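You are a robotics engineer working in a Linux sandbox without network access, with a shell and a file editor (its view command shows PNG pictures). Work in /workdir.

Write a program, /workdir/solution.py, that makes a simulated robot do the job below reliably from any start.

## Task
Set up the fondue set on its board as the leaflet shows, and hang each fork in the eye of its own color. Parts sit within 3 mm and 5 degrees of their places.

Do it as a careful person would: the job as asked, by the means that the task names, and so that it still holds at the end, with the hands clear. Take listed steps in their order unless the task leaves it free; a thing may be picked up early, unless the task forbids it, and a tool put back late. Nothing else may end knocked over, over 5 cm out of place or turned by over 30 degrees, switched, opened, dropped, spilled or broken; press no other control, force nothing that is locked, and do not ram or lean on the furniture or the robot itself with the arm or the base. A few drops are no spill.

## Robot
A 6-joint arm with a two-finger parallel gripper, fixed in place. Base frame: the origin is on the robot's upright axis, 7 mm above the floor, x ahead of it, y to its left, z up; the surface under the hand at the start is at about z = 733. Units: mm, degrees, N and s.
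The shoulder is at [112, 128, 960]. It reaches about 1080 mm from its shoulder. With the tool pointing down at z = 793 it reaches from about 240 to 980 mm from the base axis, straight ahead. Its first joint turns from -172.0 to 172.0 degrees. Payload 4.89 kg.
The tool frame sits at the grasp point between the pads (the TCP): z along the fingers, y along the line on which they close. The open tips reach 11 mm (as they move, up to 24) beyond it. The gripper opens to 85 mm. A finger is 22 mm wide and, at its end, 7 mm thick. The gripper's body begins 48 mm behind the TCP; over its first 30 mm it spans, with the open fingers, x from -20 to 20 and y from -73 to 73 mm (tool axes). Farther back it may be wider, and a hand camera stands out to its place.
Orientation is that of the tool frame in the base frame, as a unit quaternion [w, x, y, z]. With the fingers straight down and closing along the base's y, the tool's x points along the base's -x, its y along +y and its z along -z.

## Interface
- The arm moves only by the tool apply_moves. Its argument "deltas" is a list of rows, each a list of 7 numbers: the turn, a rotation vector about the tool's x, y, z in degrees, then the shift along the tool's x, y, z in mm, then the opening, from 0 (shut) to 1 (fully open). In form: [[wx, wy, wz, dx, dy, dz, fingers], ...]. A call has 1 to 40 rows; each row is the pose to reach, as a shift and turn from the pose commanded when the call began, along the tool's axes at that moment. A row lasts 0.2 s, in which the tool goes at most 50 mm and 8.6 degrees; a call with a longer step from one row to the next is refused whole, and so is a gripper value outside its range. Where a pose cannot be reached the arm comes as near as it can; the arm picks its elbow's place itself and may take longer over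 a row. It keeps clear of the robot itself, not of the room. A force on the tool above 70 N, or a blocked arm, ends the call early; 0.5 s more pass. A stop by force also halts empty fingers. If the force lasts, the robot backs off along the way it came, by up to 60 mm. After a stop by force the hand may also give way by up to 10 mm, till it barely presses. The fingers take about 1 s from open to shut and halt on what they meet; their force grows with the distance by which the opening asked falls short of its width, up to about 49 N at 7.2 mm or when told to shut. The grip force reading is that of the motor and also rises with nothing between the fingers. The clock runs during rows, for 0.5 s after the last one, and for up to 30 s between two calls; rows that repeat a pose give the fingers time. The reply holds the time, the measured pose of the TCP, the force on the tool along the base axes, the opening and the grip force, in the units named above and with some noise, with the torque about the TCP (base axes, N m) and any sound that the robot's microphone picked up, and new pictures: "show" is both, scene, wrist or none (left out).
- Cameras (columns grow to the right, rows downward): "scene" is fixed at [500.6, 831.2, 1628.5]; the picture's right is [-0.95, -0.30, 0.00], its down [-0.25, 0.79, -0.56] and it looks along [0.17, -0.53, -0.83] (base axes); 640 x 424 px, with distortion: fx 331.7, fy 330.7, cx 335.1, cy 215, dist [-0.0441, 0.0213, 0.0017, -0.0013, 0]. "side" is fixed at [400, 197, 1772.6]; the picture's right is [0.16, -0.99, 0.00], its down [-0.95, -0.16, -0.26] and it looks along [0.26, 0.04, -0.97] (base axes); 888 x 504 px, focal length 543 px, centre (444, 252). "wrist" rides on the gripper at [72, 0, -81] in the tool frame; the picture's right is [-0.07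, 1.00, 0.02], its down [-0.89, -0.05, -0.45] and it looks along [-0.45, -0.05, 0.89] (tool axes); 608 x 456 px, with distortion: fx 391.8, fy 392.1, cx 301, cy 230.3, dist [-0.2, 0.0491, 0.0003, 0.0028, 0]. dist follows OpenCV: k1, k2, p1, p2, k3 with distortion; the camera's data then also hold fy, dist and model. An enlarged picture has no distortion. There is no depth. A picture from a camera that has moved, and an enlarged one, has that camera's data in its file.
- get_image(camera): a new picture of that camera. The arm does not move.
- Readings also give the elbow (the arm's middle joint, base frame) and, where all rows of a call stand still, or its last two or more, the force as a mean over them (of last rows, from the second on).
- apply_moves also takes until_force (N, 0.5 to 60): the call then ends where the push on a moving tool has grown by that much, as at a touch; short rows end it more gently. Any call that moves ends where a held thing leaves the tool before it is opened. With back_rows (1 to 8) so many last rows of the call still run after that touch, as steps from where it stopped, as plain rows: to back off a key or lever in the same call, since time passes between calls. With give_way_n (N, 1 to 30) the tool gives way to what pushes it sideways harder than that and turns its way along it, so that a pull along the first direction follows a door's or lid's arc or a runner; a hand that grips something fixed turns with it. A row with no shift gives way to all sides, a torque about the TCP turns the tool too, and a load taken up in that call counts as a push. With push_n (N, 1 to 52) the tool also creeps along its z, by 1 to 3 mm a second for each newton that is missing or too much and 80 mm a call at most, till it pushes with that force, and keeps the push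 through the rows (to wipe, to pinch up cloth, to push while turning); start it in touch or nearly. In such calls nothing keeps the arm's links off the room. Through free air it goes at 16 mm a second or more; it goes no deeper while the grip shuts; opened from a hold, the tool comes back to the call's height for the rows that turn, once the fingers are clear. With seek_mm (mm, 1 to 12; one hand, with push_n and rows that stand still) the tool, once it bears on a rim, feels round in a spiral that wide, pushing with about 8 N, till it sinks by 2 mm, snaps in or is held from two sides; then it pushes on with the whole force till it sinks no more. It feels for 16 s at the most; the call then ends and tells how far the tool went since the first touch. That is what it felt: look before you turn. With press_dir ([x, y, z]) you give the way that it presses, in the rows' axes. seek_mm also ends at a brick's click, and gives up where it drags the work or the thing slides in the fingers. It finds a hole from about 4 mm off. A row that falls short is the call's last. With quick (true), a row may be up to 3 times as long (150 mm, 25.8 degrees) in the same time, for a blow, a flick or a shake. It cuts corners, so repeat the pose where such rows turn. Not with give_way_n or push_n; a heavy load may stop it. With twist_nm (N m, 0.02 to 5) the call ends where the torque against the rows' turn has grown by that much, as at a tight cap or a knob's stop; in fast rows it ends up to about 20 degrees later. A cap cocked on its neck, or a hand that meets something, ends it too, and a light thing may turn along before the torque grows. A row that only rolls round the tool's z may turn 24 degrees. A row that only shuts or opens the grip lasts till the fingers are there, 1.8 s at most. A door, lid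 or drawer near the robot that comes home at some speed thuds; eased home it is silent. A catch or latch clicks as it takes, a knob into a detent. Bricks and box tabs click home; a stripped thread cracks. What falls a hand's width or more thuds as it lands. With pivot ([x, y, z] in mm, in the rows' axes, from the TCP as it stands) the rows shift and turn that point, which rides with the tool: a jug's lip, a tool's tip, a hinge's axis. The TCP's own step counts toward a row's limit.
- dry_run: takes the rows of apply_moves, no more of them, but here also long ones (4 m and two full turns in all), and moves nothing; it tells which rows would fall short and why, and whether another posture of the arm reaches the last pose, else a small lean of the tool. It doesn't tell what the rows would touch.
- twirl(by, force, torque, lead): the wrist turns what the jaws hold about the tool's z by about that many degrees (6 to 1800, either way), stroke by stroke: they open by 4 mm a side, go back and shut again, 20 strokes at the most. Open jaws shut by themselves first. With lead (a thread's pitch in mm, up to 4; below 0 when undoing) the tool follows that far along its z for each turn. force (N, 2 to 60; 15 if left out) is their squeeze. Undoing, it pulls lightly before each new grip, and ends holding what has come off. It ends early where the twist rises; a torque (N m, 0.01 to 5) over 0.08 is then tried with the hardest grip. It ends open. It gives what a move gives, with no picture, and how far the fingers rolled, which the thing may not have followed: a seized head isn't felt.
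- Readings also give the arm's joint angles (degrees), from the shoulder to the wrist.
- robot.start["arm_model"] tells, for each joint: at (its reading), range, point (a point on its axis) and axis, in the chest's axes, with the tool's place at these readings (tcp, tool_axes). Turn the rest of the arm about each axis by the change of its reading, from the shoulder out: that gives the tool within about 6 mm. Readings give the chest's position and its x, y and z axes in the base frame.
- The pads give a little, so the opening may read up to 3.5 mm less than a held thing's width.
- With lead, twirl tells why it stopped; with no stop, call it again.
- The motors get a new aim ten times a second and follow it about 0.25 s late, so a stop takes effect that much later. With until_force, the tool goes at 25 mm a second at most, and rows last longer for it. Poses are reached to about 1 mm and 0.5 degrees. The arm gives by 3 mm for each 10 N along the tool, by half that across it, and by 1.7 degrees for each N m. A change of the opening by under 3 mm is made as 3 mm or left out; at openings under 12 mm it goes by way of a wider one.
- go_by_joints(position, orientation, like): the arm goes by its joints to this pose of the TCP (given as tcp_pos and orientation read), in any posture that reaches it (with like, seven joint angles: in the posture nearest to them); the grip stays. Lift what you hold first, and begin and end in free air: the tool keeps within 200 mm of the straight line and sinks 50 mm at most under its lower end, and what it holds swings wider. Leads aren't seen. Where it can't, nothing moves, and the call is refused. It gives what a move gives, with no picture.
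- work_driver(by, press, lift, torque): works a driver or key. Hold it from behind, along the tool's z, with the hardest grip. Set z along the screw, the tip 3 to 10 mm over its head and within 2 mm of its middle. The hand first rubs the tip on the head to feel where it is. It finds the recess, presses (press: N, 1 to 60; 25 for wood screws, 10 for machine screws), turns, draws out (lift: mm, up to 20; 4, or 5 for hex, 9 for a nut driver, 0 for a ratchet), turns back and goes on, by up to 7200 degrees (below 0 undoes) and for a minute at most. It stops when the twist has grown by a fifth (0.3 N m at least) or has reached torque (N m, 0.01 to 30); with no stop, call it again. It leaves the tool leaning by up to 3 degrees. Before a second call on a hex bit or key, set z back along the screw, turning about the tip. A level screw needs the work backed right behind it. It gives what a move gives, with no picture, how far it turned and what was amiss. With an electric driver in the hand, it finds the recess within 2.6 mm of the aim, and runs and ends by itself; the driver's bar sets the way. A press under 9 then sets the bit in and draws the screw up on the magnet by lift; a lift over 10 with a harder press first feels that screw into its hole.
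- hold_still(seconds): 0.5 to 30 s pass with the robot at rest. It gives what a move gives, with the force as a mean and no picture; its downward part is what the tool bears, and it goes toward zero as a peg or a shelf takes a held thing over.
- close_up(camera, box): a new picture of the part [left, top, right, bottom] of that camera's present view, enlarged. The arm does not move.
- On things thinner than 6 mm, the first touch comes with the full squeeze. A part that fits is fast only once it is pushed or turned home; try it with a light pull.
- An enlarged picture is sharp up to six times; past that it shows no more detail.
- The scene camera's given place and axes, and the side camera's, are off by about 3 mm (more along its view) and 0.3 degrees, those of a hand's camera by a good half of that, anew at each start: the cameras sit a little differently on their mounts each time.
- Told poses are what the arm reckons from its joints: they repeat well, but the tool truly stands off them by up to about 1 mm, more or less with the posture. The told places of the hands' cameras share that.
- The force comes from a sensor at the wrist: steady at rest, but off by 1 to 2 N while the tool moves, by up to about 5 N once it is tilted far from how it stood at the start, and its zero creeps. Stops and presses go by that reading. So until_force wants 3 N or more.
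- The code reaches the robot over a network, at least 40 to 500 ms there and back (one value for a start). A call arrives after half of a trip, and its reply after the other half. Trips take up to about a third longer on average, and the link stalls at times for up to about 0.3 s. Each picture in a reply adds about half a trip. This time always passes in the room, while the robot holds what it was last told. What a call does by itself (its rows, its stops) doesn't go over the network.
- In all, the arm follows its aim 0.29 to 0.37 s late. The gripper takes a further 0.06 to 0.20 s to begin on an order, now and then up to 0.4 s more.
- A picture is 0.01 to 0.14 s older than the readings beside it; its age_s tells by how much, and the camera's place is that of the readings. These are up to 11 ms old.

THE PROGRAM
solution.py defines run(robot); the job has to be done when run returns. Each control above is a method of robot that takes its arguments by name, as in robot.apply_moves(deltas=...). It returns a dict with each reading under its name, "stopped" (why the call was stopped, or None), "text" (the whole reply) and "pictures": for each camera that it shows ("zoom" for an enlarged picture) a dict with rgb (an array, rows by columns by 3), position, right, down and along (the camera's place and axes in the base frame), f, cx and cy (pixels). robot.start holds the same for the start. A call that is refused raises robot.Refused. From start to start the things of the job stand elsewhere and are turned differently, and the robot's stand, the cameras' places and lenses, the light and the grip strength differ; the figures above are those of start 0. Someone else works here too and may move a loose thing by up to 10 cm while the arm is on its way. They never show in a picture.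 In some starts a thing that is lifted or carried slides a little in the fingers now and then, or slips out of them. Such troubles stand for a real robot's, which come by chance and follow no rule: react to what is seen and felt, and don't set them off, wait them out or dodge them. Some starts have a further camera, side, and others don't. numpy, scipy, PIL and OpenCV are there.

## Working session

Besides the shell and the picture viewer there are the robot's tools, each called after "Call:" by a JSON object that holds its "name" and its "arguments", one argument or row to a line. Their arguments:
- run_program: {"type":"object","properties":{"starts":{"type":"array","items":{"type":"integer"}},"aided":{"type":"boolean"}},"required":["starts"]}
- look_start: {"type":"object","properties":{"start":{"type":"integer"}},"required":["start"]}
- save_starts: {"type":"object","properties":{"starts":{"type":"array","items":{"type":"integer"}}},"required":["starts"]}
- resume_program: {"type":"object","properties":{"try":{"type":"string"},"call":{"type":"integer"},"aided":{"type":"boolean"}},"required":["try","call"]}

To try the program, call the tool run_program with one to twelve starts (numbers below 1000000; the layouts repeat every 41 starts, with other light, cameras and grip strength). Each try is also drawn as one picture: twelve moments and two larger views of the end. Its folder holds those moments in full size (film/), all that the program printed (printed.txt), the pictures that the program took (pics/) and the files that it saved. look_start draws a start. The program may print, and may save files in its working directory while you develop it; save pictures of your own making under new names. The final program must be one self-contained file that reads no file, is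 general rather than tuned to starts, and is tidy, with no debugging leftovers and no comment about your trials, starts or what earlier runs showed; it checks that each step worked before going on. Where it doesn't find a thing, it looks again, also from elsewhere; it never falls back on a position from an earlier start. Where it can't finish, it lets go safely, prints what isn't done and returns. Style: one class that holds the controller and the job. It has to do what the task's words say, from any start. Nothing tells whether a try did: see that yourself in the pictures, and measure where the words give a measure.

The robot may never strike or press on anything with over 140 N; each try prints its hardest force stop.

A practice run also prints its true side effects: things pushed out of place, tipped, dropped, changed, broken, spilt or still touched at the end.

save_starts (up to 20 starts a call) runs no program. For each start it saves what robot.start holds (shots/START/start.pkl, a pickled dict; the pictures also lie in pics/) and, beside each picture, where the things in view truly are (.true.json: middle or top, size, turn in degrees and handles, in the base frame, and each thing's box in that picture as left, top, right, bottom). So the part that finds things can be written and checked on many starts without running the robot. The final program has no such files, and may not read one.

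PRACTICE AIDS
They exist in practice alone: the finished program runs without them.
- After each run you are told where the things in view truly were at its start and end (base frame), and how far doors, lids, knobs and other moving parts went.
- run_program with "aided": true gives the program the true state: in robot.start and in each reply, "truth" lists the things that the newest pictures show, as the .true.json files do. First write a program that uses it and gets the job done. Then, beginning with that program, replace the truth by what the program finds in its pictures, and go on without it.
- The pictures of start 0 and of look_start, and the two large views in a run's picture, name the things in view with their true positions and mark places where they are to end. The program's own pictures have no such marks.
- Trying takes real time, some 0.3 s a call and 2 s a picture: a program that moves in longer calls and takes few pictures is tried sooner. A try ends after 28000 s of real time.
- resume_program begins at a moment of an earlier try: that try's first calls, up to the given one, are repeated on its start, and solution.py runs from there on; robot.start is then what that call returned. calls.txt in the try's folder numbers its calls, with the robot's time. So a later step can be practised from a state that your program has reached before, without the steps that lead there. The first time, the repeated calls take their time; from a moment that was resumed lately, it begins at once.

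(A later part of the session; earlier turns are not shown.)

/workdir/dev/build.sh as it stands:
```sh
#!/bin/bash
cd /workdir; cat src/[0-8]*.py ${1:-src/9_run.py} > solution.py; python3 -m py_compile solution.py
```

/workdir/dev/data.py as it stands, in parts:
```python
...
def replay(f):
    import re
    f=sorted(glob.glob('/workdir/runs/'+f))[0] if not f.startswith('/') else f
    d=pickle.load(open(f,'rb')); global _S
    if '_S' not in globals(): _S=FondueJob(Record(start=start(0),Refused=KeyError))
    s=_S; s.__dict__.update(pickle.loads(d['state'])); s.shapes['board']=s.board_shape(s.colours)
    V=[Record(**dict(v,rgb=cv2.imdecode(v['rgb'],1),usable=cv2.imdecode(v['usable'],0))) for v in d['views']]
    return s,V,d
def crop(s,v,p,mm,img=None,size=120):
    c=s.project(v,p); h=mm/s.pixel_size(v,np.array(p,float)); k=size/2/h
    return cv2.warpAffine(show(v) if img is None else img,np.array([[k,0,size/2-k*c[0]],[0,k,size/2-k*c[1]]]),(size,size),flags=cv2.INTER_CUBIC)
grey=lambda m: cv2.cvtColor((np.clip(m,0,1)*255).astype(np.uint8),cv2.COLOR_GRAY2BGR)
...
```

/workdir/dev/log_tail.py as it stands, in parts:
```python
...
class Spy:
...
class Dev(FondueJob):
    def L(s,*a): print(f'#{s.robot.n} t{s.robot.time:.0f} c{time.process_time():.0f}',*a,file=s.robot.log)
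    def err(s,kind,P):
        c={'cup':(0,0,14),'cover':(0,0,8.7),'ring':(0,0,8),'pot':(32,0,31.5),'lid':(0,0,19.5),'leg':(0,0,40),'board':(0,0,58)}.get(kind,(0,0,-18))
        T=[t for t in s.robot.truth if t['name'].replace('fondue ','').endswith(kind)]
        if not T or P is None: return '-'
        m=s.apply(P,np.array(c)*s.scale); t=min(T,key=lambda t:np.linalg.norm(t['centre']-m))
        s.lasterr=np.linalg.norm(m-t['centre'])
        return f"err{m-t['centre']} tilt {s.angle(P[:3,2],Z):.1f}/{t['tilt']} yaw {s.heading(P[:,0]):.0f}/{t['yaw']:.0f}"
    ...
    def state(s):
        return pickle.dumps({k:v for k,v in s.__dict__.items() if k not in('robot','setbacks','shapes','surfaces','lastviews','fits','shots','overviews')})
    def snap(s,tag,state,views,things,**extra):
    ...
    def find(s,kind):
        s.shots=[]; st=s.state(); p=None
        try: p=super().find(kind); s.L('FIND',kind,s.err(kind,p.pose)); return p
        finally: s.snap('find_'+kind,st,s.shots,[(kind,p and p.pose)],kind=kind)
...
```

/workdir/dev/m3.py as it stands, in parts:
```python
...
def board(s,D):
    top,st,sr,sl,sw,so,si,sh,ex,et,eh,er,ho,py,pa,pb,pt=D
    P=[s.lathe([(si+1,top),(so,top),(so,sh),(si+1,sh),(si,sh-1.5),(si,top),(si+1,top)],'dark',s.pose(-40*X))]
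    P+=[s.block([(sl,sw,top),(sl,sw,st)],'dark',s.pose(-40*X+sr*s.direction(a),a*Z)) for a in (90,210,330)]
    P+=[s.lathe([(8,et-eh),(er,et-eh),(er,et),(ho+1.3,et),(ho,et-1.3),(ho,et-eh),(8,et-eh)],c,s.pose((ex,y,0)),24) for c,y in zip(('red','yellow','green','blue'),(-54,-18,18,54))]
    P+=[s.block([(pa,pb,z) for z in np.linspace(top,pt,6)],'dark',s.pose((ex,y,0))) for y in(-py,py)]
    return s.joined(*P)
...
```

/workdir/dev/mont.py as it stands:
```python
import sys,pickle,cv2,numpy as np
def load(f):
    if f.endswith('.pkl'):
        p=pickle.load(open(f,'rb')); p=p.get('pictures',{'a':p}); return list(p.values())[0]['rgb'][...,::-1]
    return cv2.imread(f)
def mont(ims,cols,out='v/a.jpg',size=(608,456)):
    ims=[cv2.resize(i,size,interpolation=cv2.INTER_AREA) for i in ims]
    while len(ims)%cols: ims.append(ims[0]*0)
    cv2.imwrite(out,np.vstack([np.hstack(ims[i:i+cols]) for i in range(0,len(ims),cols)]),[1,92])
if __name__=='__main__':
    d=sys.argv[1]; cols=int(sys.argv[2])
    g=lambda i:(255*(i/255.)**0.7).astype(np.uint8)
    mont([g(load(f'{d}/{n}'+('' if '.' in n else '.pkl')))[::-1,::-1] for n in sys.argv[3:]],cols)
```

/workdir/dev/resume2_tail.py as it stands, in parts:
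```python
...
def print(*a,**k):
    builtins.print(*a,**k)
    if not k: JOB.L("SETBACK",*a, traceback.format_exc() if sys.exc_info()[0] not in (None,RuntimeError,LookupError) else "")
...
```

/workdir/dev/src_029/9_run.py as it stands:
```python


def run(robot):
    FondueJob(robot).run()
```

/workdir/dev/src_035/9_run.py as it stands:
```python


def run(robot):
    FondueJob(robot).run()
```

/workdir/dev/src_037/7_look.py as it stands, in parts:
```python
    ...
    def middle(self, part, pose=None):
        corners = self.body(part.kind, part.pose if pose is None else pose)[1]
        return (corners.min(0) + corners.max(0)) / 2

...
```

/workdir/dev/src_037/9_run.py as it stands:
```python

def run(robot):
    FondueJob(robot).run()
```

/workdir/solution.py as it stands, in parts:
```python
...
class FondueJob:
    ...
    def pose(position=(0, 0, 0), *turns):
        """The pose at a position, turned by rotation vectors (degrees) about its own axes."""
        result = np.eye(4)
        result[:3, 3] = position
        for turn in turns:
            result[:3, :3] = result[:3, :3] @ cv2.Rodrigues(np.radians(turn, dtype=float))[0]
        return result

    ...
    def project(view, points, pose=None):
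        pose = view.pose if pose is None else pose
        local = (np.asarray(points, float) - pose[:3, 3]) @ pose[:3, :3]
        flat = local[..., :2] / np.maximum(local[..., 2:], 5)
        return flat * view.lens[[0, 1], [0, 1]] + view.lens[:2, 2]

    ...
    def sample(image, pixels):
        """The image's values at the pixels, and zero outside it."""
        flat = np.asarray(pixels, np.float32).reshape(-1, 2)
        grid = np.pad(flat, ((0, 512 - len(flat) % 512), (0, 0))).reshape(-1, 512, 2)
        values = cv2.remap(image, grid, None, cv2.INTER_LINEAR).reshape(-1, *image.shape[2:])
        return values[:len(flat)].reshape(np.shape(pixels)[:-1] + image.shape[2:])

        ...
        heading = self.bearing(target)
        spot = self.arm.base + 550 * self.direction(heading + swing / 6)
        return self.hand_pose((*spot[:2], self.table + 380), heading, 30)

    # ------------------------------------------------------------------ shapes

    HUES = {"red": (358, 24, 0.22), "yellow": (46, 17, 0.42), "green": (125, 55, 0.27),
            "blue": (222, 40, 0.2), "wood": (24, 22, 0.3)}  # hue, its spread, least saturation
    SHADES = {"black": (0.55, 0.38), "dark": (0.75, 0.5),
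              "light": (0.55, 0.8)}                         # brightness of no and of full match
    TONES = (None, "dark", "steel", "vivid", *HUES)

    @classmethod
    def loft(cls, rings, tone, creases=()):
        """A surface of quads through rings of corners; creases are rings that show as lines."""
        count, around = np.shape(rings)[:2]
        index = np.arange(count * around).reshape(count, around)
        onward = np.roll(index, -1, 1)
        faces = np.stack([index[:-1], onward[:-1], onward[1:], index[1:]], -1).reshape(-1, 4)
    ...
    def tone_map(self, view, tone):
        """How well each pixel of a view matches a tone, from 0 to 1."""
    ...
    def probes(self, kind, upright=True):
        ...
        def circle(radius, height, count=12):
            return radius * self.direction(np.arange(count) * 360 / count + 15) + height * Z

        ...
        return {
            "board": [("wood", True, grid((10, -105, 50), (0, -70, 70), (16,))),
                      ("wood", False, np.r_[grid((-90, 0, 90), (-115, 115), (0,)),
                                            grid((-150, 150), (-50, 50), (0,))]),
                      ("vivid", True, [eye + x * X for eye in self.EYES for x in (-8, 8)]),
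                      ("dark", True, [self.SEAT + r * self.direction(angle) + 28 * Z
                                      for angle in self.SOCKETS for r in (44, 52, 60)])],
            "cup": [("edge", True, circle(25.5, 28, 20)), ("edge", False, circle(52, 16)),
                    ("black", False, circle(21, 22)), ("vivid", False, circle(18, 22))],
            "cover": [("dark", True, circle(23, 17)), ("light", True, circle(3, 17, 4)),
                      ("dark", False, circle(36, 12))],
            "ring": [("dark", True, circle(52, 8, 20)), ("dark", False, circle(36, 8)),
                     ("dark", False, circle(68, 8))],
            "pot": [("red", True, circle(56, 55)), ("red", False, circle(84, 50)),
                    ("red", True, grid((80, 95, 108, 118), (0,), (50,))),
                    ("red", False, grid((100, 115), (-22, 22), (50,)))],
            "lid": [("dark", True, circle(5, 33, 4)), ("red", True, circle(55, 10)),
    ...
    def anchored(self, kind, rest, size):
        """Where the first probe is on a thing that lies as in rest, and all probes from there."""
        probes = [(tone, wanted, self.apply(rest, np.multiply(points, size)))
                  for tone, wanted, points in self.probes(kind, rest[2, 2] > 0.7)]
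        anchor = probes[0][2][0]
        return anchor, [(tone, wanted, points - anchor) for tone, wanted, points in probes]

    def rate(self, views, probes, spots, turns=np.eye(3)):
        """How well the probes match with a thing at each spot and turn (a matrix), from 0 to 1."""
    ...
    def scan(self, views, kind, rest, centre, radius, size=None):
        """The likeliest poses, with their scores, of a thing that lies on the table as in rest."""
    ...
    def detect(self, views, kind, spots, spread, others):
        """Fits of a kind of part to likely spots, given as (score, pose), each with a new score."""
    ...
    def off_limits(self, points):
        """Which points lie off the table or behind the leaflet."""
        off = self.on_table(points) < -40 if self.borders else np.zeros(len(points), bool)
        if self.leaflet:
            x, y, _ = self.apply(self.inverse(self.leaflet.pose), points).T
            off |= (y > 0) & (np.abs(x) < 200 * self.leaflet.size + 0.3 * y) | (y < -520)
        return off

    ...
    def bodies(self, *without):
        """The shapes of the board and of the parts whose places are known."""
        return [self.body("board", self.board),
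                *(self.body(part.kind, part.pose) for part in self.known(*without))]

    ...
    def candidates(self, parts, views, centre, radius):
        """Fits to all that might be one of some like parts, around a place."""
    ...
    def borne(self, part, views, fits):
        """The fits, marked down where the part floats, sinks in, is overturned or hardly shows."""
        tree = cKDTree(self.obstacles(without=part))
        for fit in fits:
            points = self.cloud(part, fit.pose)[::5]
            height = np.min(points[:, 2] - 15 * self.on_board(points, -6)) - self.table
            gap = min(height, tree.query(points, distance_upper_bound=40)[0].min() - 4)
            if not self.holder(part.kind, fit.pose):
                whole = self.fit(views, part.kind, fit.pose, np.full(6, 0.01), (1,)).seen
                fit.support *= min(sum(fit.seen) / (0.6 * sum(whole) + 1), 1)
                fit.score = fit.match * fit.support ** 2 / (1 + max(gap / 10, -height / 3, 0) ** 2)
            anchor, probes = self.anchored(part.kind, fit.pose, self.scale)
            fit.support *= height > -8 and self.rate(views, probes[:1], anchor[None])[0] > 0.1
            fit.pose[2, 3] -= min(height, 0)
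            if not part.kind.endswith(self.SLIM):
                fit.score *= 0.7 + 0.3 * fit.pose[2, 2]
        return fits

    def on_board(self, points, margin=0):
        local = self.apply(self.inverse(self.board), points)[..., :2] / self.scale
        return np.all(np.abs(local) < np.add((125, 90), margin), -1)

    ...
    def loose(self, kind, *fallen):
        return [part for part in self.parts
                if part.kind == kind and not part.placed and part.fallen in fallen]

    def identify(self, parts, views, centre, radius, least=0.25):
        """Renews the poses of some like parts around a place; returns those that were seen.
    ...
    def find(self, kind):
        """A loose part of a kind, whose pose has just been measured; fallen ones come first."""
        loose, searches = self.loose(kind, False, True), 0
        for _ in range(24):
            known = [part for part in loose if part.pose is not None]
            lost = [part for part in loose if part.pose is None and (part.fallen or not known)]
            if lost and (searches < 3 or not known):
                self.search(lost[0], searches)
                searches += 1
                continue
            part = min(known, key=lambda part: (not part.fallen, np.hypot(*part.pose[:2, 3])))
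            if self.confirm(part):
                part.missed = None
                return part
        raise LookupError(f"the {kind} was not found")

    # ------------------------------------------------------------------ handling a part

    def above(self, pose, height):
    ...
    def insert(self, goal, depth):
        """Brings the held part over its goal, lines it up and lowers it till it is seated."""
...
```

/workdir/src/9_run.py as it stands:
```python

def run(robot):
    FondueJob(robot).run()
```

View /workdir/runs/037_start1026/film.png

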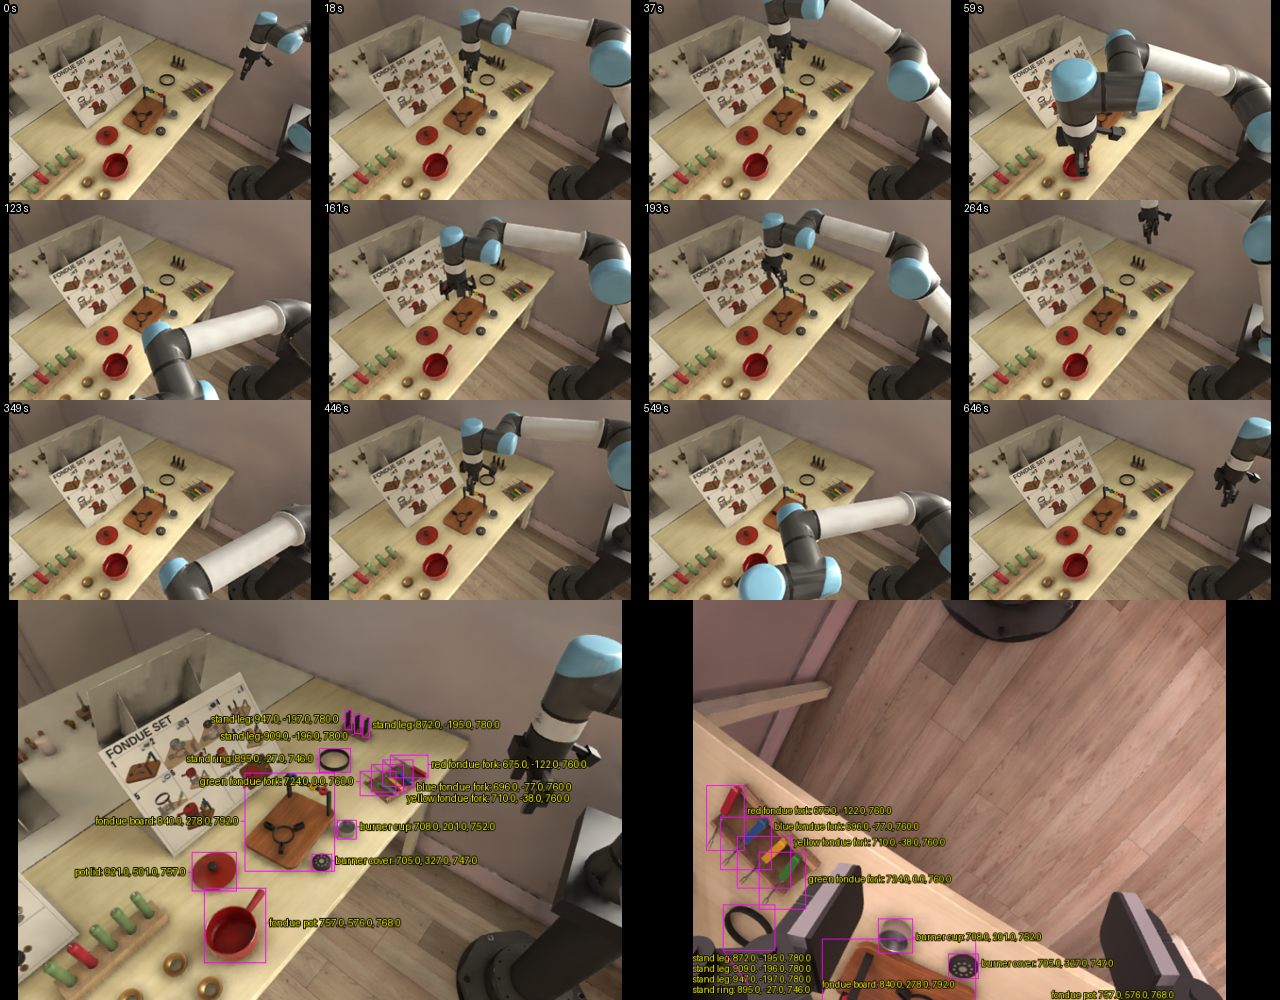

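```bash
cd /workdir && cat dev/log_tail.py > dev/cup_tail.py && cat >> dev/cup_tail.py <<'EOF'
class Dev2(Dev):
    def confirm(s,part):
        s.shots=[]; st=s.state(); was=s.middle(part); r=super().confirm(part); s.L('confirm',part.kind,was,r,s.err(part.kind,part.pose))
        s.snap('confirm',st,s.shots,[(part.kind,part.pose)],centre=was)
        return r
    def search(s,part,count):
        if count>2: raise LookupError('enough')
        s.shots=[]; st=s.state(); super().search(part,count); s.L('search',count,s.err(part.kind,part.pose)); s.snap('search',st,s.shots,[(part.kind,part.pose)])
    def assemble(s): s.find('cup')
def run(robot):
    global JOB
    s=JOB=Dev2(Spy(robot))
    try: s.run()
    finally: s.L('end')
EOF
dev/build.sh dev/cup_tail.py
```

```text
(no output)
```

Call:
{"name": "run_program", "arguments": {
  "starts": [1026],
  "aided": true
}}

```text
start 1026: the program ran to its end; ended at 600 s after 178 calls; force stops 0; side effects: none; picture: runs/038_start1026/film.png
truly, at the start (base frame, mm): fondue board middle [840.0, 278.0, 792.0], turned -88.0 degrees; burner cup middle [708.0, 201.0, 752.0], turned 37.0 degrees; burner cover middle [705.0, 327.0, 747.0], turned 20.0 degrees; stand leg middle [872.0, -195.0, 780.0], turned 88.0 degrees; stand leg middle [909.0, -196.0, 780.0], turned 86.0 degrees; stand leg middle [947.0, -197.0, 780.0], turned 88.0 degrees; stand ring middle [895.0, -27.0, 746.0], turned 77.0 degrees; fondue pot middle [757.0, 576.0, 768.0], turned 93.0 degrees; pot lid middle [921.0, 501.0, 757.0], turned 24.0 degrees; green fondue fork middle [724.0, 0.0, 760.0], turned -100.0 degrees; red fondue fork middle [675.0, -122.0, 760.0], turned -100.0 degrees; blue fondue fork middle [696.0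, -77.0, 760.0], turned -110.0 degrees; yellow fondue fork middle [710.0, -38.0, 760.0], turned -110.0 degrees; fork rest middle [685.0, -51.0, 748.0], turned -110.0 degrees
truly, at the end (base frame, mm): fondue board middle [840.0, 278.0, 792.0], turned -88.0 degrees; burner cup middle [708.0, 201.0, 752.0], turned 37.0 degrees; burner cover middle [705.0, 327.0, 747.0], turned 20.0 degrees; stand leg middle [872.0, -195.0, 780.0], turned 88.0 degrees; stand leg middle [909.0, -196.0, 780.0], turned 86.0 degrees; stand leg middle [947.0, -197.0, 780.0], turned 88.0 degrees; stand ring middle [895.0, -27.0, 746.0], turned 77.0 degrees; fondue pot middle [757.0, 576.0, 768.0], turned 93.0 degrees; pot lid middle [921.0, 501.0, 757.0], turned 24.0 degrees; green fondue fork middle [724.0, 0.0, 760.0], turned -100.0 degrees; red fondue fork middle [675.0, -122.0, 760.0], turned -100.0 degrees; blue fondue fork middle [696.0, -77.0, 760.0], turned -110.0 degrees; yellow fondue fork middle [710.0, -38.0, 760.0], turned -110.0 degrees
Giving up: enough
Not done: cup, cover, leg, leg, leg, ring, pot, lid, blue fork, green fork, yellow fork, red fork
```

```bash
cd /workdir && cp dev/sol_037.py solution.py; cat runs/038_start1026/log.txt | cut -c1-220; ls runs/038_start1026
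```

```text
#27 t56 c3 board err[-0.1 -0.5  1.6] tilt 0.0/0 yaw -88/-88 k 0.925 table 739.9 trim [-1.2  2.5 -1.1]
#29 t56 c35 survey missing [] leaflet 0.86 fixed ['side'] scenery 0 WRONG ['cup']
#29 t56 c37 borders [(175, -578), (-95, 334), (-5, 1025), (85, 919)] fences [339, 1289] scenery 5444
#33 t99 c37 confirm cup [838.6 825.1 752.9] False -
#39 t113 c43 search 0 err[131.6 623.5  11.9] tilt 157.1/0 yaw -8/37
#45 t130 c47 confirm cup [839.8 824.8 763.5] False -
#51 t148 c55 search 1 err[130.1 112.9  18.3] tilt 6.8/0 yaw -87/37
#57 t169 c59 confirm cup [838.  313.8 770.4] False err[155.5 154.1 127.1] tilt 119.7/0 yaw -175/37
#63 t190 c65 confirm cup [863.1 355.  878.7] False err[129.3 113.3  20.2] tilt 12.6/0 yaw -88/37
#69 t210 c70 confirm cup [837.2 314.2 772.4] False err[141.6 166.7  96.5] tilt 59.6/0 yaw -67/37
#75 t230 c76 confirm cup [850.  367.8 848.9] False err[129.  114.1  20.1] tilt 12.5/0 yaw -92/37
#81 t251 c81 confirm cup [836.8 315.  772.3] False err[123.1 169.3 117. ] tilt 57.5/0 yaw -65/37
#87 t272 c86 confirm cup [831.6 370.4 869.5] False err[130.3 112.7  19.8] tilt 11.8/0 yaw -88/37
#93 t292 c92 confirm cup [838.3 313.6 772. ] False err[122.5 166.4 115.6] tilt 57.0/0 yaw -179/37
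#99 t314 c99 confirm cup [831.  367.5 868.1] False err[128.4 115.9  21.9] tilt 18.3/0 yaw -87/37
#105 t336 c104 confirm cup [836.3 317.1 774.2] False err[153.9  73.2 120.4] tilt 68.3/0 yaw 40/37
#111 t357 c110 confirm cup [862.2 274.2 872.7] False err[130.  113.9  18.2] tilt 6.0/0 yaw -89/37
#117 t378 c115 confirm cup [837.9 314.9 770.3] False err[125.7 170.6 113.3] tilt 57.6/0 yaw -70/37
#123 t399 c121 confirm cup [834.2 371.6 865.8] False err[129.6 113.8  18.9] tilt 7.7/0 yaw -88/37
#129 t420 c127 confirm cup [837.5 314.9 771. ] False err[122.9 166.6 114.3] tilt 56.8/0 yaw -72/37
#135 t441 c132 confirm cup [831.5 367.6 866.8] False err[129.  115.5  21.3] tilt 16.1/0 yaw -90/37
#141 t462 c138 confirm cup [836.9 316.7 773.6] False err[164.1 169.  106.4] tilt 120.6/0 yaw -106/37
#147 t483 c143 confirm cup [871.6 370.  857.9] False err[125.8 228.7 207.2] tilt 49.5/0 yaw -40/37
#153 t503 c147 confirm cup [834.4 429.6 959.8] False -
#171 t546 c179 survey missing [] leaflet 0.86 fixed ['side'] scenery 5444 WRONG ['cup']
#171 t546 c179 search 2 err[110.1 518.8   0.9] tilt 0.0/0 yaw 0/37
#177 t590 c184 confirm cup [818.1 719.8 752.9] False -
#177 t590 c184 SETBACK Giving up: enough 
#178 t600 c184 SETBACK Not done: cup, cover, leg, leg, leg, ring, pot, lid, blue fork, green fork, yellow fork, red fork 
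#178 t600 c184 end
027_board.jpg
027_board.pkl
029_explore.jpg
029_explore.pkl
029_survey.jpg
029_survey.pkl
033_confirm.jpg
033_confirm.pkl
039_search.jpg
039_search.pkl
045_confirm.jpg
045_confirm.pkl
051_search.jpg
051_search.pkl
057_confirm.jpg
057_confirm.pkl
063_confirm.jpg
063_confirm.pkl
069_confirm.jpg
069_confirm.pkl
075_confirm.jpg
075_confirm.pkl
081_confirm.jpg
081_confirm.pkl
087_confirm.jpg
087_confirm.pkl
093_confirm.jpg
093_confirm.pkl
099_confirm.jpg
099_confirm.pkl
105_confirm.jpg
105_confirm.pkl
111_confirm.jpg
111_confirm.pkl
117_confirm.jpg
117_confirm.pkl
123_confirm.jpg
123_confirm.pkl
129_confirm.jpg
129_confirm.pkl
135_confirm.jpg
135_confirm.pkl
141_confirm.jpg
141_confirm.pkl
147_confirm.jpg
147_confirm.pkl
153_confirm.jpg
153_confirm.pkl
171_search.jpg
171_search.pkl
171_survey.jpg
171_survey.pkl
177_confirm.jpg
177_confirm.pkl
177_find_cup.jpg
177_find_cup.pkl
calls.txt
film
film.png
log.txt
pics
printed.txt
solution.py
```

```bash
cd /workdir && export OMP_NUM_THREADS=1 OPENBLAS_NUM_THREADS=1 && dev/build.sh dev/off_tail.py && cat > dev/t24.py <<'EOF'
from data import *
rows=[]
for f in ('038_start1026/029_survey.pkl','038_start1026/051_search.pkl'):
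    s,V,d=replay(f); T=[t for t in d['truth'] if 'cup' in t['name']][0]; c=np.array(T['centre'])
    P=s.pose((*c[:2],s.table))
    anchor,probes=s.anchored('cup',P,s.scale)
    print([float(s.rate(V,[p],anchor[None])[0].round(2)) for p in probes], s.rate(V,probes,anchor[None]))
    fit=s.fit(V,'cup',P,(5,5,0,0,0,0),(6,4,3,2,1),s.bodies()); print('fit',fit.support,np.array(fit.supports),fit.pose[:3,3], 'onboard',s.on_board(c,4), 'off',s.off_limits(c[None]))
    sp=s.scan(V,'cup',np.eye(4),s.board[:3,3],680 if 'survey' in f else 220)
    for ft in s.detect(V,'cup',sp,(5,5,0,0,0,0),s.bodies()): print('  %.2f %.2f %.3f'%(ft.match,ft.support,ft.score),ft.pose[:2,3])
    vs=[v for v in V if s.sample(v.usable,s.project(v,c)[None])[0]][:5]
    for fn in (lambda v:None, lambda v:grey(s.tone_map(v,'edge')), lambda v:grey(s.tone_map(v,'black')), lambda v:grey(s.tone_map(v,'vivid'))):
        r=[crop(s,v,c,75,fn(v),180) for v in vs]; rows.append(np.hstack(r))
cv2.imwrite('v/a.jpg',np.hstack([np.vstack(rows[:4]),np.vstack(rows[4:])]))
EOF
python3 dev/t24.py; cp dev/sol_037.py solution.py
```

```text
[0.88, 0.84, 0.41, 0.99] [0.3]
fit 0.6442804428044281 [0.71 0.   0.73 0.49 0.53 0.69 0.71 0.   0.  ] [707.07 200.44 739.94] onboard False off [False]
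  0.85 0.52 0.229 [838.55 825.11]
  0.82 0.50 0.206 [746.18 794.44]
  0.81 0.48 0.190 [817.91 719.86]
  0.81 0.40 0.130 [754.26 869.37]
  0.73 0.46 0.154 [720.03 712.94]
  0.52 0.30 0.046 [823.62 812.19]
  0.49 0.22 0.023 [734.16 778.82]
  0.48 0.31 0.046 [739.75 861.05]
  0.48 0.28 0.038 [ 936.88 -178.81]
  0.48 0.28 0.038 [ 732.99 -109.79]
  0.45 0.28 0.035 [708.43 704.65]
  0.44 0.27 0.033 [805.29 709.81]
  0.43 0.30 0.038 [749.28 -72.32]
  0.42 0.32 0.044 [703.38 -58.16]
  0.42 0.22 0.020 [730.32  12.48]
  0.42 0.13 0.007 [ 927.55 -159.16]
  0.41 0.18 0.014 [604.06 -70.22]
  0.40 0.16 0.010 [739.13 833.22]
  0.39 0.16 0.010 [789.95 798.49]
  0.39 0.35 0.048 [720.96 -18.6 ]
  0.38 0.25 0.024 [928.52 663.08]
  0.38 0.13 0.006 [1235.19  -62.41]
  0.38 0.65 0.160 [707.01 200.42]
  0.38 0.19 0.014 [ 849.41 -184.95]
  0.37 0.15 0.008 [726.71 756.7 ]
[0.9, 0.9, 0.23, 0.99] [0.18]
fit 0.5557142857142857 [0.64 0.47 0.55] [707.84 200.48 739.94] onboard False off [False]
  0.36 0.16 0.009 [894.28 409.56]
  0.34 0.16 0.009 [747.94 178.79]
  0.34 0.28 0.026 [704.39 308.01]
  0.32 0.21 0.014 [732.6  235.14]
  0.32 0.30 0.028 [733.34 331.31]
  0.32 0.12 0.005 [993.46 221.37]
  0.32 0.14 0.006 [983.51 164.15]
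  0.30 0.16 0.008 [869.15 420.29]
  0.29 0.16 0.007 [732.87 293.27]
  0.29 0.15 0.007 [998.64 361.07]
  0.29 0.17 0.009 [992.59 284.83]
  0.29 0.25 0.018 [696.88 337.31]
```

View /workdir/v/a.jpg

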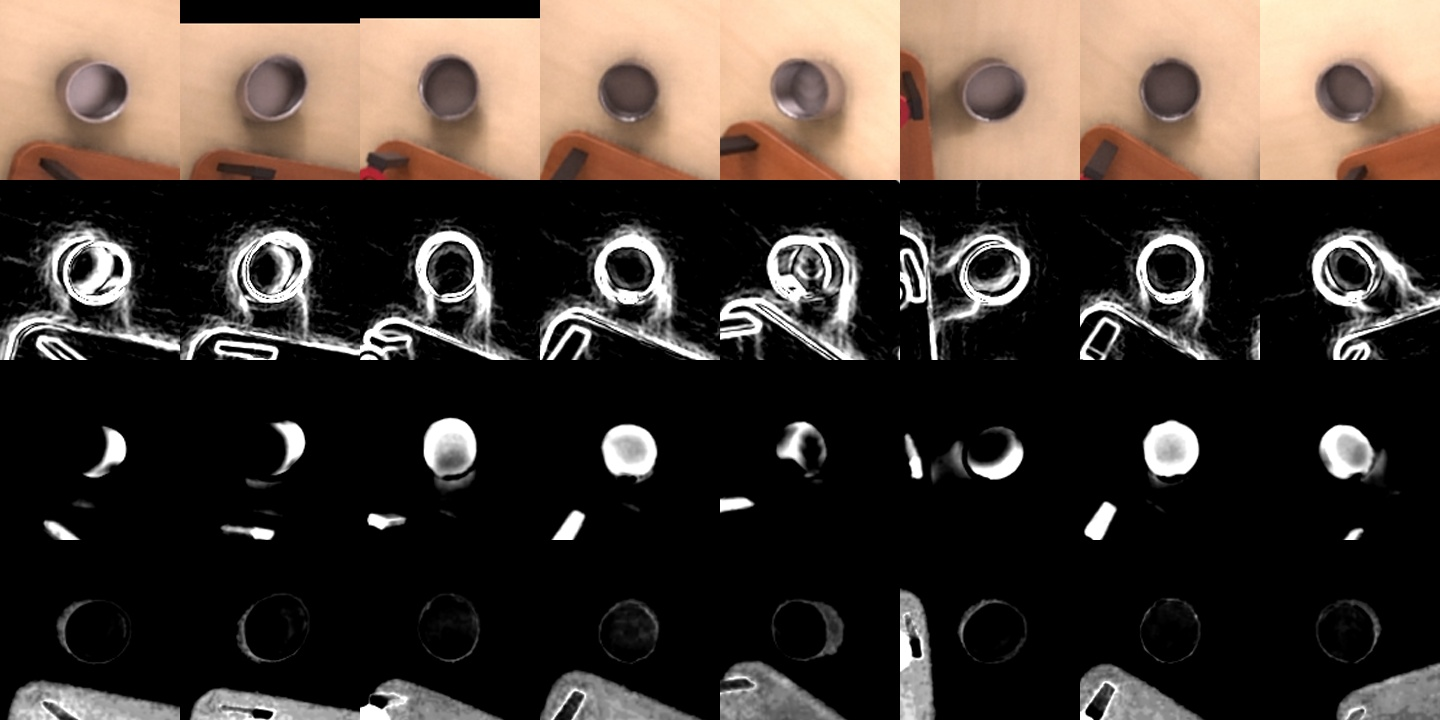

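```bash
cd /workdir && export OMP_NUM_THREADS=1 OPENBLAS_NUM_THREADS=1 && dev/build.sh dev/off_tail.py && cat > dev/surveys.py <<'EOF'
import glob,re
def surveys(tag='survey'):
    out={}
    for d in sorted(glob.glob('/workdir/runs/*_start*')):
        f=sorted(glob.glob(d+f'/0[0-5]*_{tag}.pkl'))
        if f and glob.glob(d+'/0*_board.pkl'): out[int(d.split('start')[1])]=f[0]
    return out
EOF
cat > dev/t25.py <<'EOF'
from data import *
from surveys import surveys
S=surveys(); print(len(S)); tiles=[]
for n,f in sorted(S.items()):
    s,V,d=replay(f); T=[t for t in d['truth'] if 'cup' in t['name']]
    if not T: continue
    c=np.array(T[0]['centre']); s.borders=[]
    for p in s.parts: p.pose=None
    sp=s.scan(V,'cup',np.eye(4),s.board[:3,3],680)
    F=sorted(s.detect(V,'cup',sp,(5,5,0,0,0,0),s.bodies()),key=lambda f:-f.score)
    tr=s.fit(V,'cup',s.pose((*c[:2],s.table)),(5,5,0,0,0,0),(4,3,2,1),s.bodies())
    o=[f for f in F if np.linalg.norm(f.pose[:2,3]-c[:2])>20][0]
    def info(ft):
        anchor,probes=s.anchored('cup',ft.pose,s.scale)
        return ' '.join('%.2f'%s.rate(V,[p],anchor[None])[0] for p in probes)+' sup %.2f'%ft.support
    print(n,f[14:17],'true',info(tr),'| other',info(o),flush=True)
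    def pic(ft):
        p=ft.pose[:3,3]+14*Z; vs=sorted((v for v in V if s.sample(v.usable,s.project(v,p)[None])[0]),key=lambda v:np.linalg.norm((v.pose[:3,3]-p)[:2]))
        return crop(s,vs[0],p,45,None,90)
    t=np.hstack([pic(tr),pic(o)]); cv2.putText(t,str(n),(0,12),0,.45,(255,0,0)); tiles.append(t)
while len(tiles)%7: tiles.append(0*tiles[0])
cv2.imwrite('v/a.jpg',np.vstack([np.hstack(tiles[i:i+7]) for i in range(0,len(tiles),7)]))
EOF
timeout 570 python3 dev/t25.py; cp dev/sol_037.py solution.py
```

```text
41
0 018 true 0.92 0.86 0.59 1.00 sup 0.68 | other 0.68 0.75 1.00 0.98 sup 0.45
1 018 true 0.86 0.80 0.89 1.00 sup 0.69 | other 0.71 0.75 1.00 0.94 sup 0.43
2 024 true 0.80 0.94 0.86 1.00 sup 0.76 | other 0.62 0.78 1.00 1.00 sup 0.41
3 029 true 0.83 0.84 0.92 1.00 sup 0.74 | other 0.77 0.76 1.00 0.97 sup 0.42
4 018 true 0.79 0.90 0.94 1.00 sup 0.74 | other 0.68 0.82 1.00 0.87 sup 0.39
5 024 true 0.85 0.78 0.54 1.00 sup 0.66 | other 0.63 0.72 0.95 1.00 sup 0.39
6 020 true 0.78 0.90 0.74 1.00 sup 0.65 | other 0.59 0.68 0.99 0.96 sup 0.33
7 025 true 0.84 0.93 0.88 1.00 sup 0.85 | other 0.86 0.90 0.95 0.62 sup 0.35
8 029 true 0.86 0.96 0.97 1.00 sup 0.79 | other 0.65 0.75 1.00 1.00 sup 0.52
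9 025 true 0.81 0.93 0.94 1.00 sup 0.80 | other 0.66 0.71 1.00 0.96 sup 0.44
10 025 true 0.87 0.67 0.82 1.00 sup 0.72 | other 0.41 0.97 1.00 1.00 sup 0.40
11 024 true 0.90 0.84 0.45 1.00 sup 0.57 | other 0.63 0.74 0.98 0.98 sup 0.39
12 023 true 0.77 0.88 0.88 1.00 sup 0.66 | other 0.66 0.84 1.00 0.96 sup 0.41
13 029 true 0.89 0.86 0.77 1.00 sup 0.67 | other 0.75 0.77 1.00 1.00 sup 0.48
14 023 true 0.89 0.91 0.83 1.00 sup 0.63 | other 0.61 0.81 1.00 0.93 sup 0.41
15 020 true 0.88 0.86 0.52 1.00 sup 0.60 | other 0.65 0.81 1.00 0.99 sup 0.47
16 022 true 0.88 0.83 0.87 1.00 sup 0.75 | other 0.76 0.69 1.00 0.99 sup 0.45
17 029 true 0.84 0.99 0.98 1.00 sup 0.86 | other 0.75 0.75 1.00 1.00 sup 0.43
18 020 true 0.87 0.94 0.72 1.00 sup 0.73 | other 0.63 0.76 1.00 0.99 sup 0.40
19 020 true 0.88 0.94 0.86 1.00 sup 0.72 | other 0.75 0.70 0.99 1.00 sup 0.37
20 022 true 0.87 0.94 0.84 1.00 sup 0.63 | other 0.92 0.93 1.00 0.75 sup 0.43
21 023 true 0.83 0.97 0.85 1.00 sup 0.71 | other 0.64 0.93 1.00 0.75 sup 0.38
22 020 true 0.68 0.96 0.85 1.00 sup 0.69 | other 0.76 0.88 1.00 0.84 sup 0.37
23 020 true 0.85 0.81 0.96 1.00 sup 0.75 | other 0.74 0.72 1.00 0.92 sup 0.47
24 028 true 0.90 0.80 0.86 1.00 sup 0.72 | other 0.70 0.73 1.00 1.00 sup 0.45
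25 023 true 0.82 0.95 0.97 1.00 sup 0.76 | other 0.88 1.00 0.99 0.96 sup 0.34
26 029 true 0.87 0.92 0.51 1.00 sup 0.64 | other 0.62 0.86 1.00 0.76 sup 0.47
27 023 true 0.78 0.90 0.91 1.00 sup 0.75 | other 0.67 0.82 1.00 0.87 sup 0.43
28 025 true 0.80 0.82 0.90 1.00 sup 0.75 | other 0.66 0.77 1.00 0.95 sup 0.41
29 023 true 0.74 0.85 0.87 1.00 sup 0.76 | other 0.66 0.87 1.00 0.91 sup 0.45
30 023 true 0.83 0.83 0.97 1.00 sup 0.89 | other 0.72 0.74 1.00 0.96 sup 0.47
31 028 true 0.87 0.98 0.83 1.00 sup 0.83 | other 0.70 0.78 0.98 0.99 sup 0.40
32 025 true 0.84 0.85 0.84 1.00 sup 0.64 | other 0.78 0.98 1.00 0.97 sup 0.37
33 023 true 0.82 0.76 0.92 1.00 sup 0.80 | other 0.82 0.73 1.00 1.00 sup 0.43
34 028 true 0.83 0.91 0.91 1.00 sup 0.76 | other 0.61 0.78 0.99 1.00 sup 0.42
35 024 true 0.90 0.96 0.77 1.00 sup 0.67 | other 0.58 0.76 1.00 1.00 sup 0.43
36 029 true 0.85 0.89 0.76 1.00 sup 0.62 | other 0.66 0.93 0.70 1.00 sup 0.39
37 024 true 0.82 0.97 0.93 1.00 sup 0.75 | other 0.90 0.96 0.95 0.74 sup 0.34
38 024 true 0.86 0.92 0.77 1.00 sup 0.71 | other 0.58 0.73 0.79 1.00 sup 0.36
39 024 true 0.83 0.85 0.92 1.00 sup 0.67 | other 0.66 0.75 0.99 0.86 sup 0.42
1026 038 true 0.88 0.85 0.41 0.99 sup 0.64 | other 0.86 0.98 1.00 1.00 sup 0.52
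```

View /workdir/v/a.jpg

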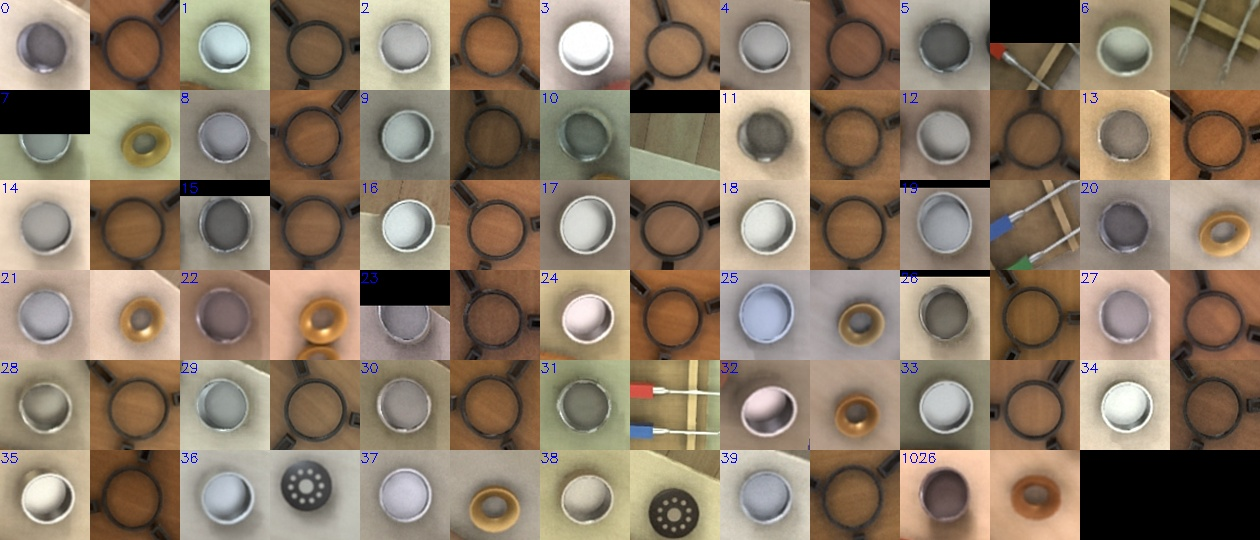

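```bash
cd /workdir && export OMP_NUM_THREADS=1 OPENBLAS_NUM_THREADS=1 && python3 - <<'EOF'
import sys; sys.path.insert(0,'dev'); from ed import *
sub('3','''    SHADES = {"black": (0.55, 0.38), "dark": (0.75, 0.5),
              "light": (0.55, 0.8)}                         # brightness of no and of full match
''','''    SHADES = {"black": (0.55, 0.38), "dark": (0.75, 0.5), "grey": (0, 0.15),
              "light": (0.55, 0.8)}                         # brightness of no and of full match
''')
sub('5','''                    ("black", False, circle(21, 22)), ("vivid", False, circle(18, 22))],''','''                    ("grey", True, circle(18, 22))],''')
EOF
dev/build.sh dev/off_tail.py; python3 - <<'EOF'
import re
s=open('/workdir/dev/t25.py').read()
s=s.replace("""+' sup %.2f'%ft.support""","""+' sup %.2f sc %.3f sat %.2f'%(ft.support,s.rate(V,probes,anchor[None])[0]*ft.support**2,np.median([x for v in V for px in [s.project(v,anchor+probes[2][2])] for x,u in zip(s.sample(cv2.cvtColor(v.rgb.astype(np.float32),cv2.COLOR_RGB2HSV)[...,1].copy(),px),s.sample(v.usable,px)) if u]))""")
open('/workdir/dev/t25.py','w').write(s)
EOF
timeout 570 python3 dev/t25.py; cp dev/sol_037.py solution.py
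```

```text
41
0 018 true 0.92 0.86 1.00 sup 0.68 sc 0.361 sat 0.08 | other 0.67 0.93 1.00 sup 0.37 sc 0.083 sat 0.07
1 018 true 0.86 0.80 1.00 sup 0.69 sc 0.333 sat 0.11 | other 0.67 0.92 1.00 sup 0.37 sc 0.085 sat 0.08
2 024 true 0.80 0.94 1.00 sup 0.76 sc 0.430 sat 0.02 | other 0.73 0.86 1.00 sup 0.38 sc 0.092 sat 0.12
3 029 true 0.83 0.84 1.00 sup 0.74 sc 0.381 sat 0.01 | other 0.81 0.66 0.90 sup 0.40 sc 0.075 sat 0.37
4 018 true 0.79 0.90 1.00 sup 0.74 sc 0.384 sat 0.01 | other 0.67 0.90 1.00 sup 0.39 sc 0.090 sat 0.12
5 024 true 0.85 0.78 1.00 sup 0.66 sc 0.294 sat 0.05 | other 0.67 0.86 1.00 sup 0.38 sc 0.082 sat 0.04
6 020 true 0.78 0.90 1.00 sup 0.65 sc 0.297 sat 0.14 | other 0.64 0.91 1.00 sup 0.31 sc 0.057 sat 0.20
7 025 true 0.84 0.93 1.00 sup 0.85 sc 0.566 sat 0.07 | other 0.55 0.99 0.99 sup 0.34 sc 0.063 sat 0.09
8 029 true 0.86 0.96 1.00 sup 0.79 sc 0.519 sat 0.06 | other 0.54 0.94 1.00 sup 0.37 sc 0.070 sat 0.06
9 025 true 0.81 0.93 0.98 sup 0.80 sc 0.472 sat 0.06 | other 0.68 0.91 1.00 sup 0.42 sc 0.109 sat 0.08
10 025 true 0.87 0.67 1.00 sup 0.72 sc 0.301 sat 0.12 | other 0.69 0.81 1.00 sup 0.39 sc 0.084 sat 0.11
11 024 true 0.90 0.84 1.00 sup 0.57 sc 0.242 sat 0.12 | other 0.68 0.85 0.99 sup 0.39 sc 0.087 sat 0.21
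12 023 true 0.77 0.88 1.00 sup 0.66 sc 0.294 sat 0.05 | other 0.67 0.92 1.00 sup 0.34 sc 0.072 sat 0.15
13 029 true 0.89 0.86 1.00 sup 0.67 sc 0.349 sat 0.18 | other 0.56 0.94 1.00 sup 0.34 sc 0.061 sat 0.22
14 023 true 0.89 0.91 1.00 sup 0.63 sc 0.326 sat 0.06 | other 0.68 0.97 1.00 sup 0.38 sc 0.096 sat 0.15
15 020 true 0.88 0.86 1.00 sup 0.60 sc 0.275 sat 0.04 | other 0.89 0.89 0.73 sup 0.39 sc 0.090 sat 0.22
16 022 true 0.88 0.83 1.00 sup 0.75 sc 0.414 sat 0.04 | other 0.64 0.92 1.00 sup 0.37 sc 0.082 sat 0.10
17 029 true 0.84 0.99 1.00 sup 0.86 sc 0.617 sat 0.05 | other 0.55 0.93 1.00 sup 0.41 sc 0.087 sat 0.14
18 020 true 0.87 0.94 1.00 sup 0.73 sc 0.439 sat 0.04 | other 0.64 0.98 1.00 sup 0.35 sc 0.078 sat 0.12
19 020 true 0.88 0.94 0.99 sup 0.72 sc 0.432 sat 0.05 | other 0.67 0.95 1.00 sup 0.39 sc 0.098 sat 0.07
20 022 true 0.87 0.94 1.00 sup 0.63 sc 0.330 sat 0.07 | other 0.60 0.93 1.00 sup 0.41 sc 0.094 sat 0.05
21 023 true 0.83 0.97 1.00 sup 0.71 sc 0.408 sat 0.04 | other 0.79 0.97 1.00 sup 0.37 sc 0.106 sat 0.08
22 020 true 0.68 0.96 1.00 sup 0.69 sc 0.310 sat 0.15 | other 0.59 0.97 1.00 sup 0.33 sc 0.062 sat 0.21
23 020 true 0.85 0.81 1.00 sup 0.75 sc 0.391 sat 0.05 | other 0.71 0.81 0.98 sup 0.42 sc 0.100 sat 0.33
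24 028 true 0.90 0.80 1.00 sup 0.72 sc 0.370 sat 0.12 | other 0.55 0.86 1.00 sup 0.41 sc 0.080 sat 0.21
25 023 true 0.82 0.95 1.00 sup 0.76 sc 0.448 sat 0.18 | other 0.85 1.00 0.78 sup 0.32 sc 0.069 sat 0.38
26 029 true 0.87 0.92 1.00 sup 0.64 sc 0.333 sat 0.13 | other 0.45 0.90 1.00 sup 0.45 sc 0.083 sat 0.21
27 023 true 0.78 0.90 1.00 sup 0.75 sc 0.401 sat 0.07 | other 0.58 0.97 1.00 sup 0.33 sc 0.062 sat 0.14
28 025 true 0.80 0.82 1.00 sup 0.75 sc 0.370 sat 0.14 | other 0.57 0.94 1.00 sup 0.31 sc 0.050 sat 0.22
29 023 true 0.74 0.85 1.00 sup 0.76 sc 0.368 sat 0.04 | other 0.67 0.94 1.00 sup 0.36 sc 0.080 sat 0.07
30 023 true 0.83 0.83 1.00 sup 0.89 sc 0.549 sat 0.09 | other 0.69 0.95 1.00 sup 0.35 sc 0.079 sat 0.19
31 028 true 0.87 0.98 1.00 sup 0.83 sc 0.588 sat 0.11 | other 0.53 0.97 1.00 sup 0.37 sc 0.069 sat 0.17
32 025 true 0.84 0.85 1.00 sup 0.64 sc 0.287 sat 0.07 | other 0.64 0.92 1.00 sup 0.32 sc 0.062 sat 0.10
33 023 true 0.82 0.76 1.00 sup 0.80 sc 0.393 sat 0.03 | other 0.63 0.99 1.00 sup 0.37 sc 0.087 sat 0.14
34 028 true 0.83 0.91 1.00 sup 0.76 sc 0.436 sat 0.04 | other 0.65 0.97 1.00 sup 0.35 sc 0.075 sat 0.12
35 024 true 0.90 0.96 1.00 sup 0.67 sc 0.389 sat 0.14 | other 0.58 0.88 1.00 sup 0.39 sc 0.077 sat 0.21
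36 029 true 0.85 0.89 1.00 sup 0.62 sc 0.292 sat 0.07 | other 0.65 0.98 1.00 sup 0.36 sc 0.085 sat 0.02
37 024 true 0.82 0.97 0.99 sup 0.75 sc 0.449 sat 0.06 | other 0.62 0.96 1.00 sup 0.37 sc 0.080 sat 0.06
38 024 true 0.86 0.92 1.00 sup 0.71 sc 0.398 sat 0.15 | other 0.59 0.75 0.98 sup 0.34 sc 0.051 sat 0.27
39 024 true 0.83 0.85 1.00 sup 0.67 sc 0.313 sat 0.08 | other 0.81 0.82 1.00 sup 0.38 sc 0.093 sat 0.04
1026 038 true 0.88 0.85 1.00 sup 0.64 sc 0.310 sat 0.20 | other 0.67 0.90 1.00 sup 0.36 sc 0.076 sat 0.23
```

View /workdir/v/a.jpg

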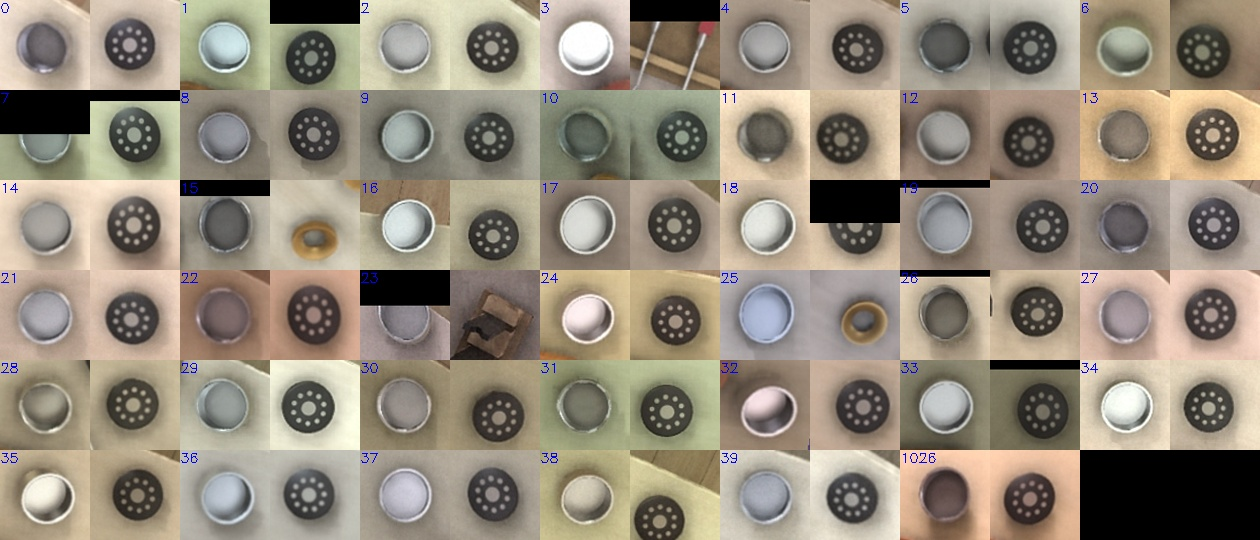

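```bash
cd /workdir && export OMP_NUM_THREADS=1 OPENBLAS_NUM_THREADS=1 && python3 - <<'EOF'
import sys; sys.path.insert(0,'dev'); from ed import *
sub('7','''            fit.support *= height > -8 and self.rate(views, probes[:1], anchor[None])[0] > 0.1
''','''            shows = self.rate(views, probes[:1], anchor[None])[0] > 0.1
            fit.support *= shows and height > -8 and gap < 30
''')
sub('7','''        loose, searches = self.loose(kind, False, True), 0
''','''        loose, searches, doubts = self.loose(kind, False, True), 0, 0
''')
sub('7','''                searches += 1
                continue
''','''                searches, doubts = searches + 1, 0
                continue
''')
sub('7','''                part.missed = None
                return part
''','''                part.missed = None
                return part
            doubts += 1
            if doubts > 2 and part.fallen:      # what is elsewhere at each look is not the part
                part.pose = None
''')
EOF
dev/build.sh dev/off_tail.py; cat > dev/t26.py <<'EOF'
from data import *
for f in sorted(glob.glob('/workdir/runs/038_start1026/*_confirm.pkl'))[:8]+glob.glob('/workdir/runs/038_start1026/0*_search.pkl')+glob.glob('/workdir/runs/038_start1026/177_confirm.pkl'):
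    s,V,d=replay(f); p=s.parts[0]; s.overviews=[]
    if 'confirm' in f: seen=s.identify([p],V,d['centre'],60,.45)
    else: p.fallen=True; seen=s.identify([p],V,s.board[:3,3] if '051' in f else p.missed,220,.4)
    print(f[-16:],d.get('centre'),p.fallen,seen and s.middle(p),flush=True)
# the cup's close views, and the cup's model on the cover's close views
for kind in('cup','cover'):
    R=[]
    for f in sorted(glob.glob(f'/workdir/runs/02[0-5]_start*/0[0-6]*_find_{kind}.pkl')):
        s,V,d=replay(f); p=s.parts[0]; s.overviews=[]; s.borders=[]; c=np.array([t for t in d['truth'] if kind in t['name']][0]['centre']); p.fallen=False
        s.parts[1].pose=None
        F=s.candidates([p],V[-2:],c,60); b=max(F,key=lambda f:f.score,default=None)
        R.append((round(b.support,2),round(b.match,2),round(np.linalg.norm(b.pose[:2,3]-c[:2]),1),f[14:25]) if b else (0,0,0,f[14:25]))
    R.sort(); print(kind,len(R)); print(*[' '.join(map(str,r)) for r in R[:5]+R[-5:]],sep='\n')
EOF
timeout 570 python3 dev/t26.py; cp dev/sol_037.py solution.py
```

```text
/033_confirm.pkl [838.57 825.13 752.89] False []Traceback (most recent call last):
  File "/workdir/dev/t26.py", line 4, in <module>
    if 'confirm' in f: seen=s.identify([p],V,d['centre'],60,.45)
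                            ~~~~~~~~~~^^^^^^^^^^^^^^^^^^^^^^^^^^
  File "/workdir/solution.py", line 1570, in identify
    fits = [fit for fit in self.candidates(parts, views, centre, radius)
                           ~~~~~~~~~~~~~~~^^^^^^^^^^^^^^^^^^^^^^^^^^^^^^
  File "/workdir/solution.py", line 1497, in candidates
    veiled = [self.veiled(view, kind, others) for view in views] if parts[0].fallen else views
              ~~~~~~~~~~~^^^^^^^^^^^^^^^^^^^^
  File "/workdir/solution.py", line 846, in veiled
    alike = labels > 0 if tone == "edge" else labels == self.TONES.index(shade)
                                                        ~~~~~~~~~~~~~~~~^^^^^^^
ValueError: tuple.index(x): x not in tuple
```

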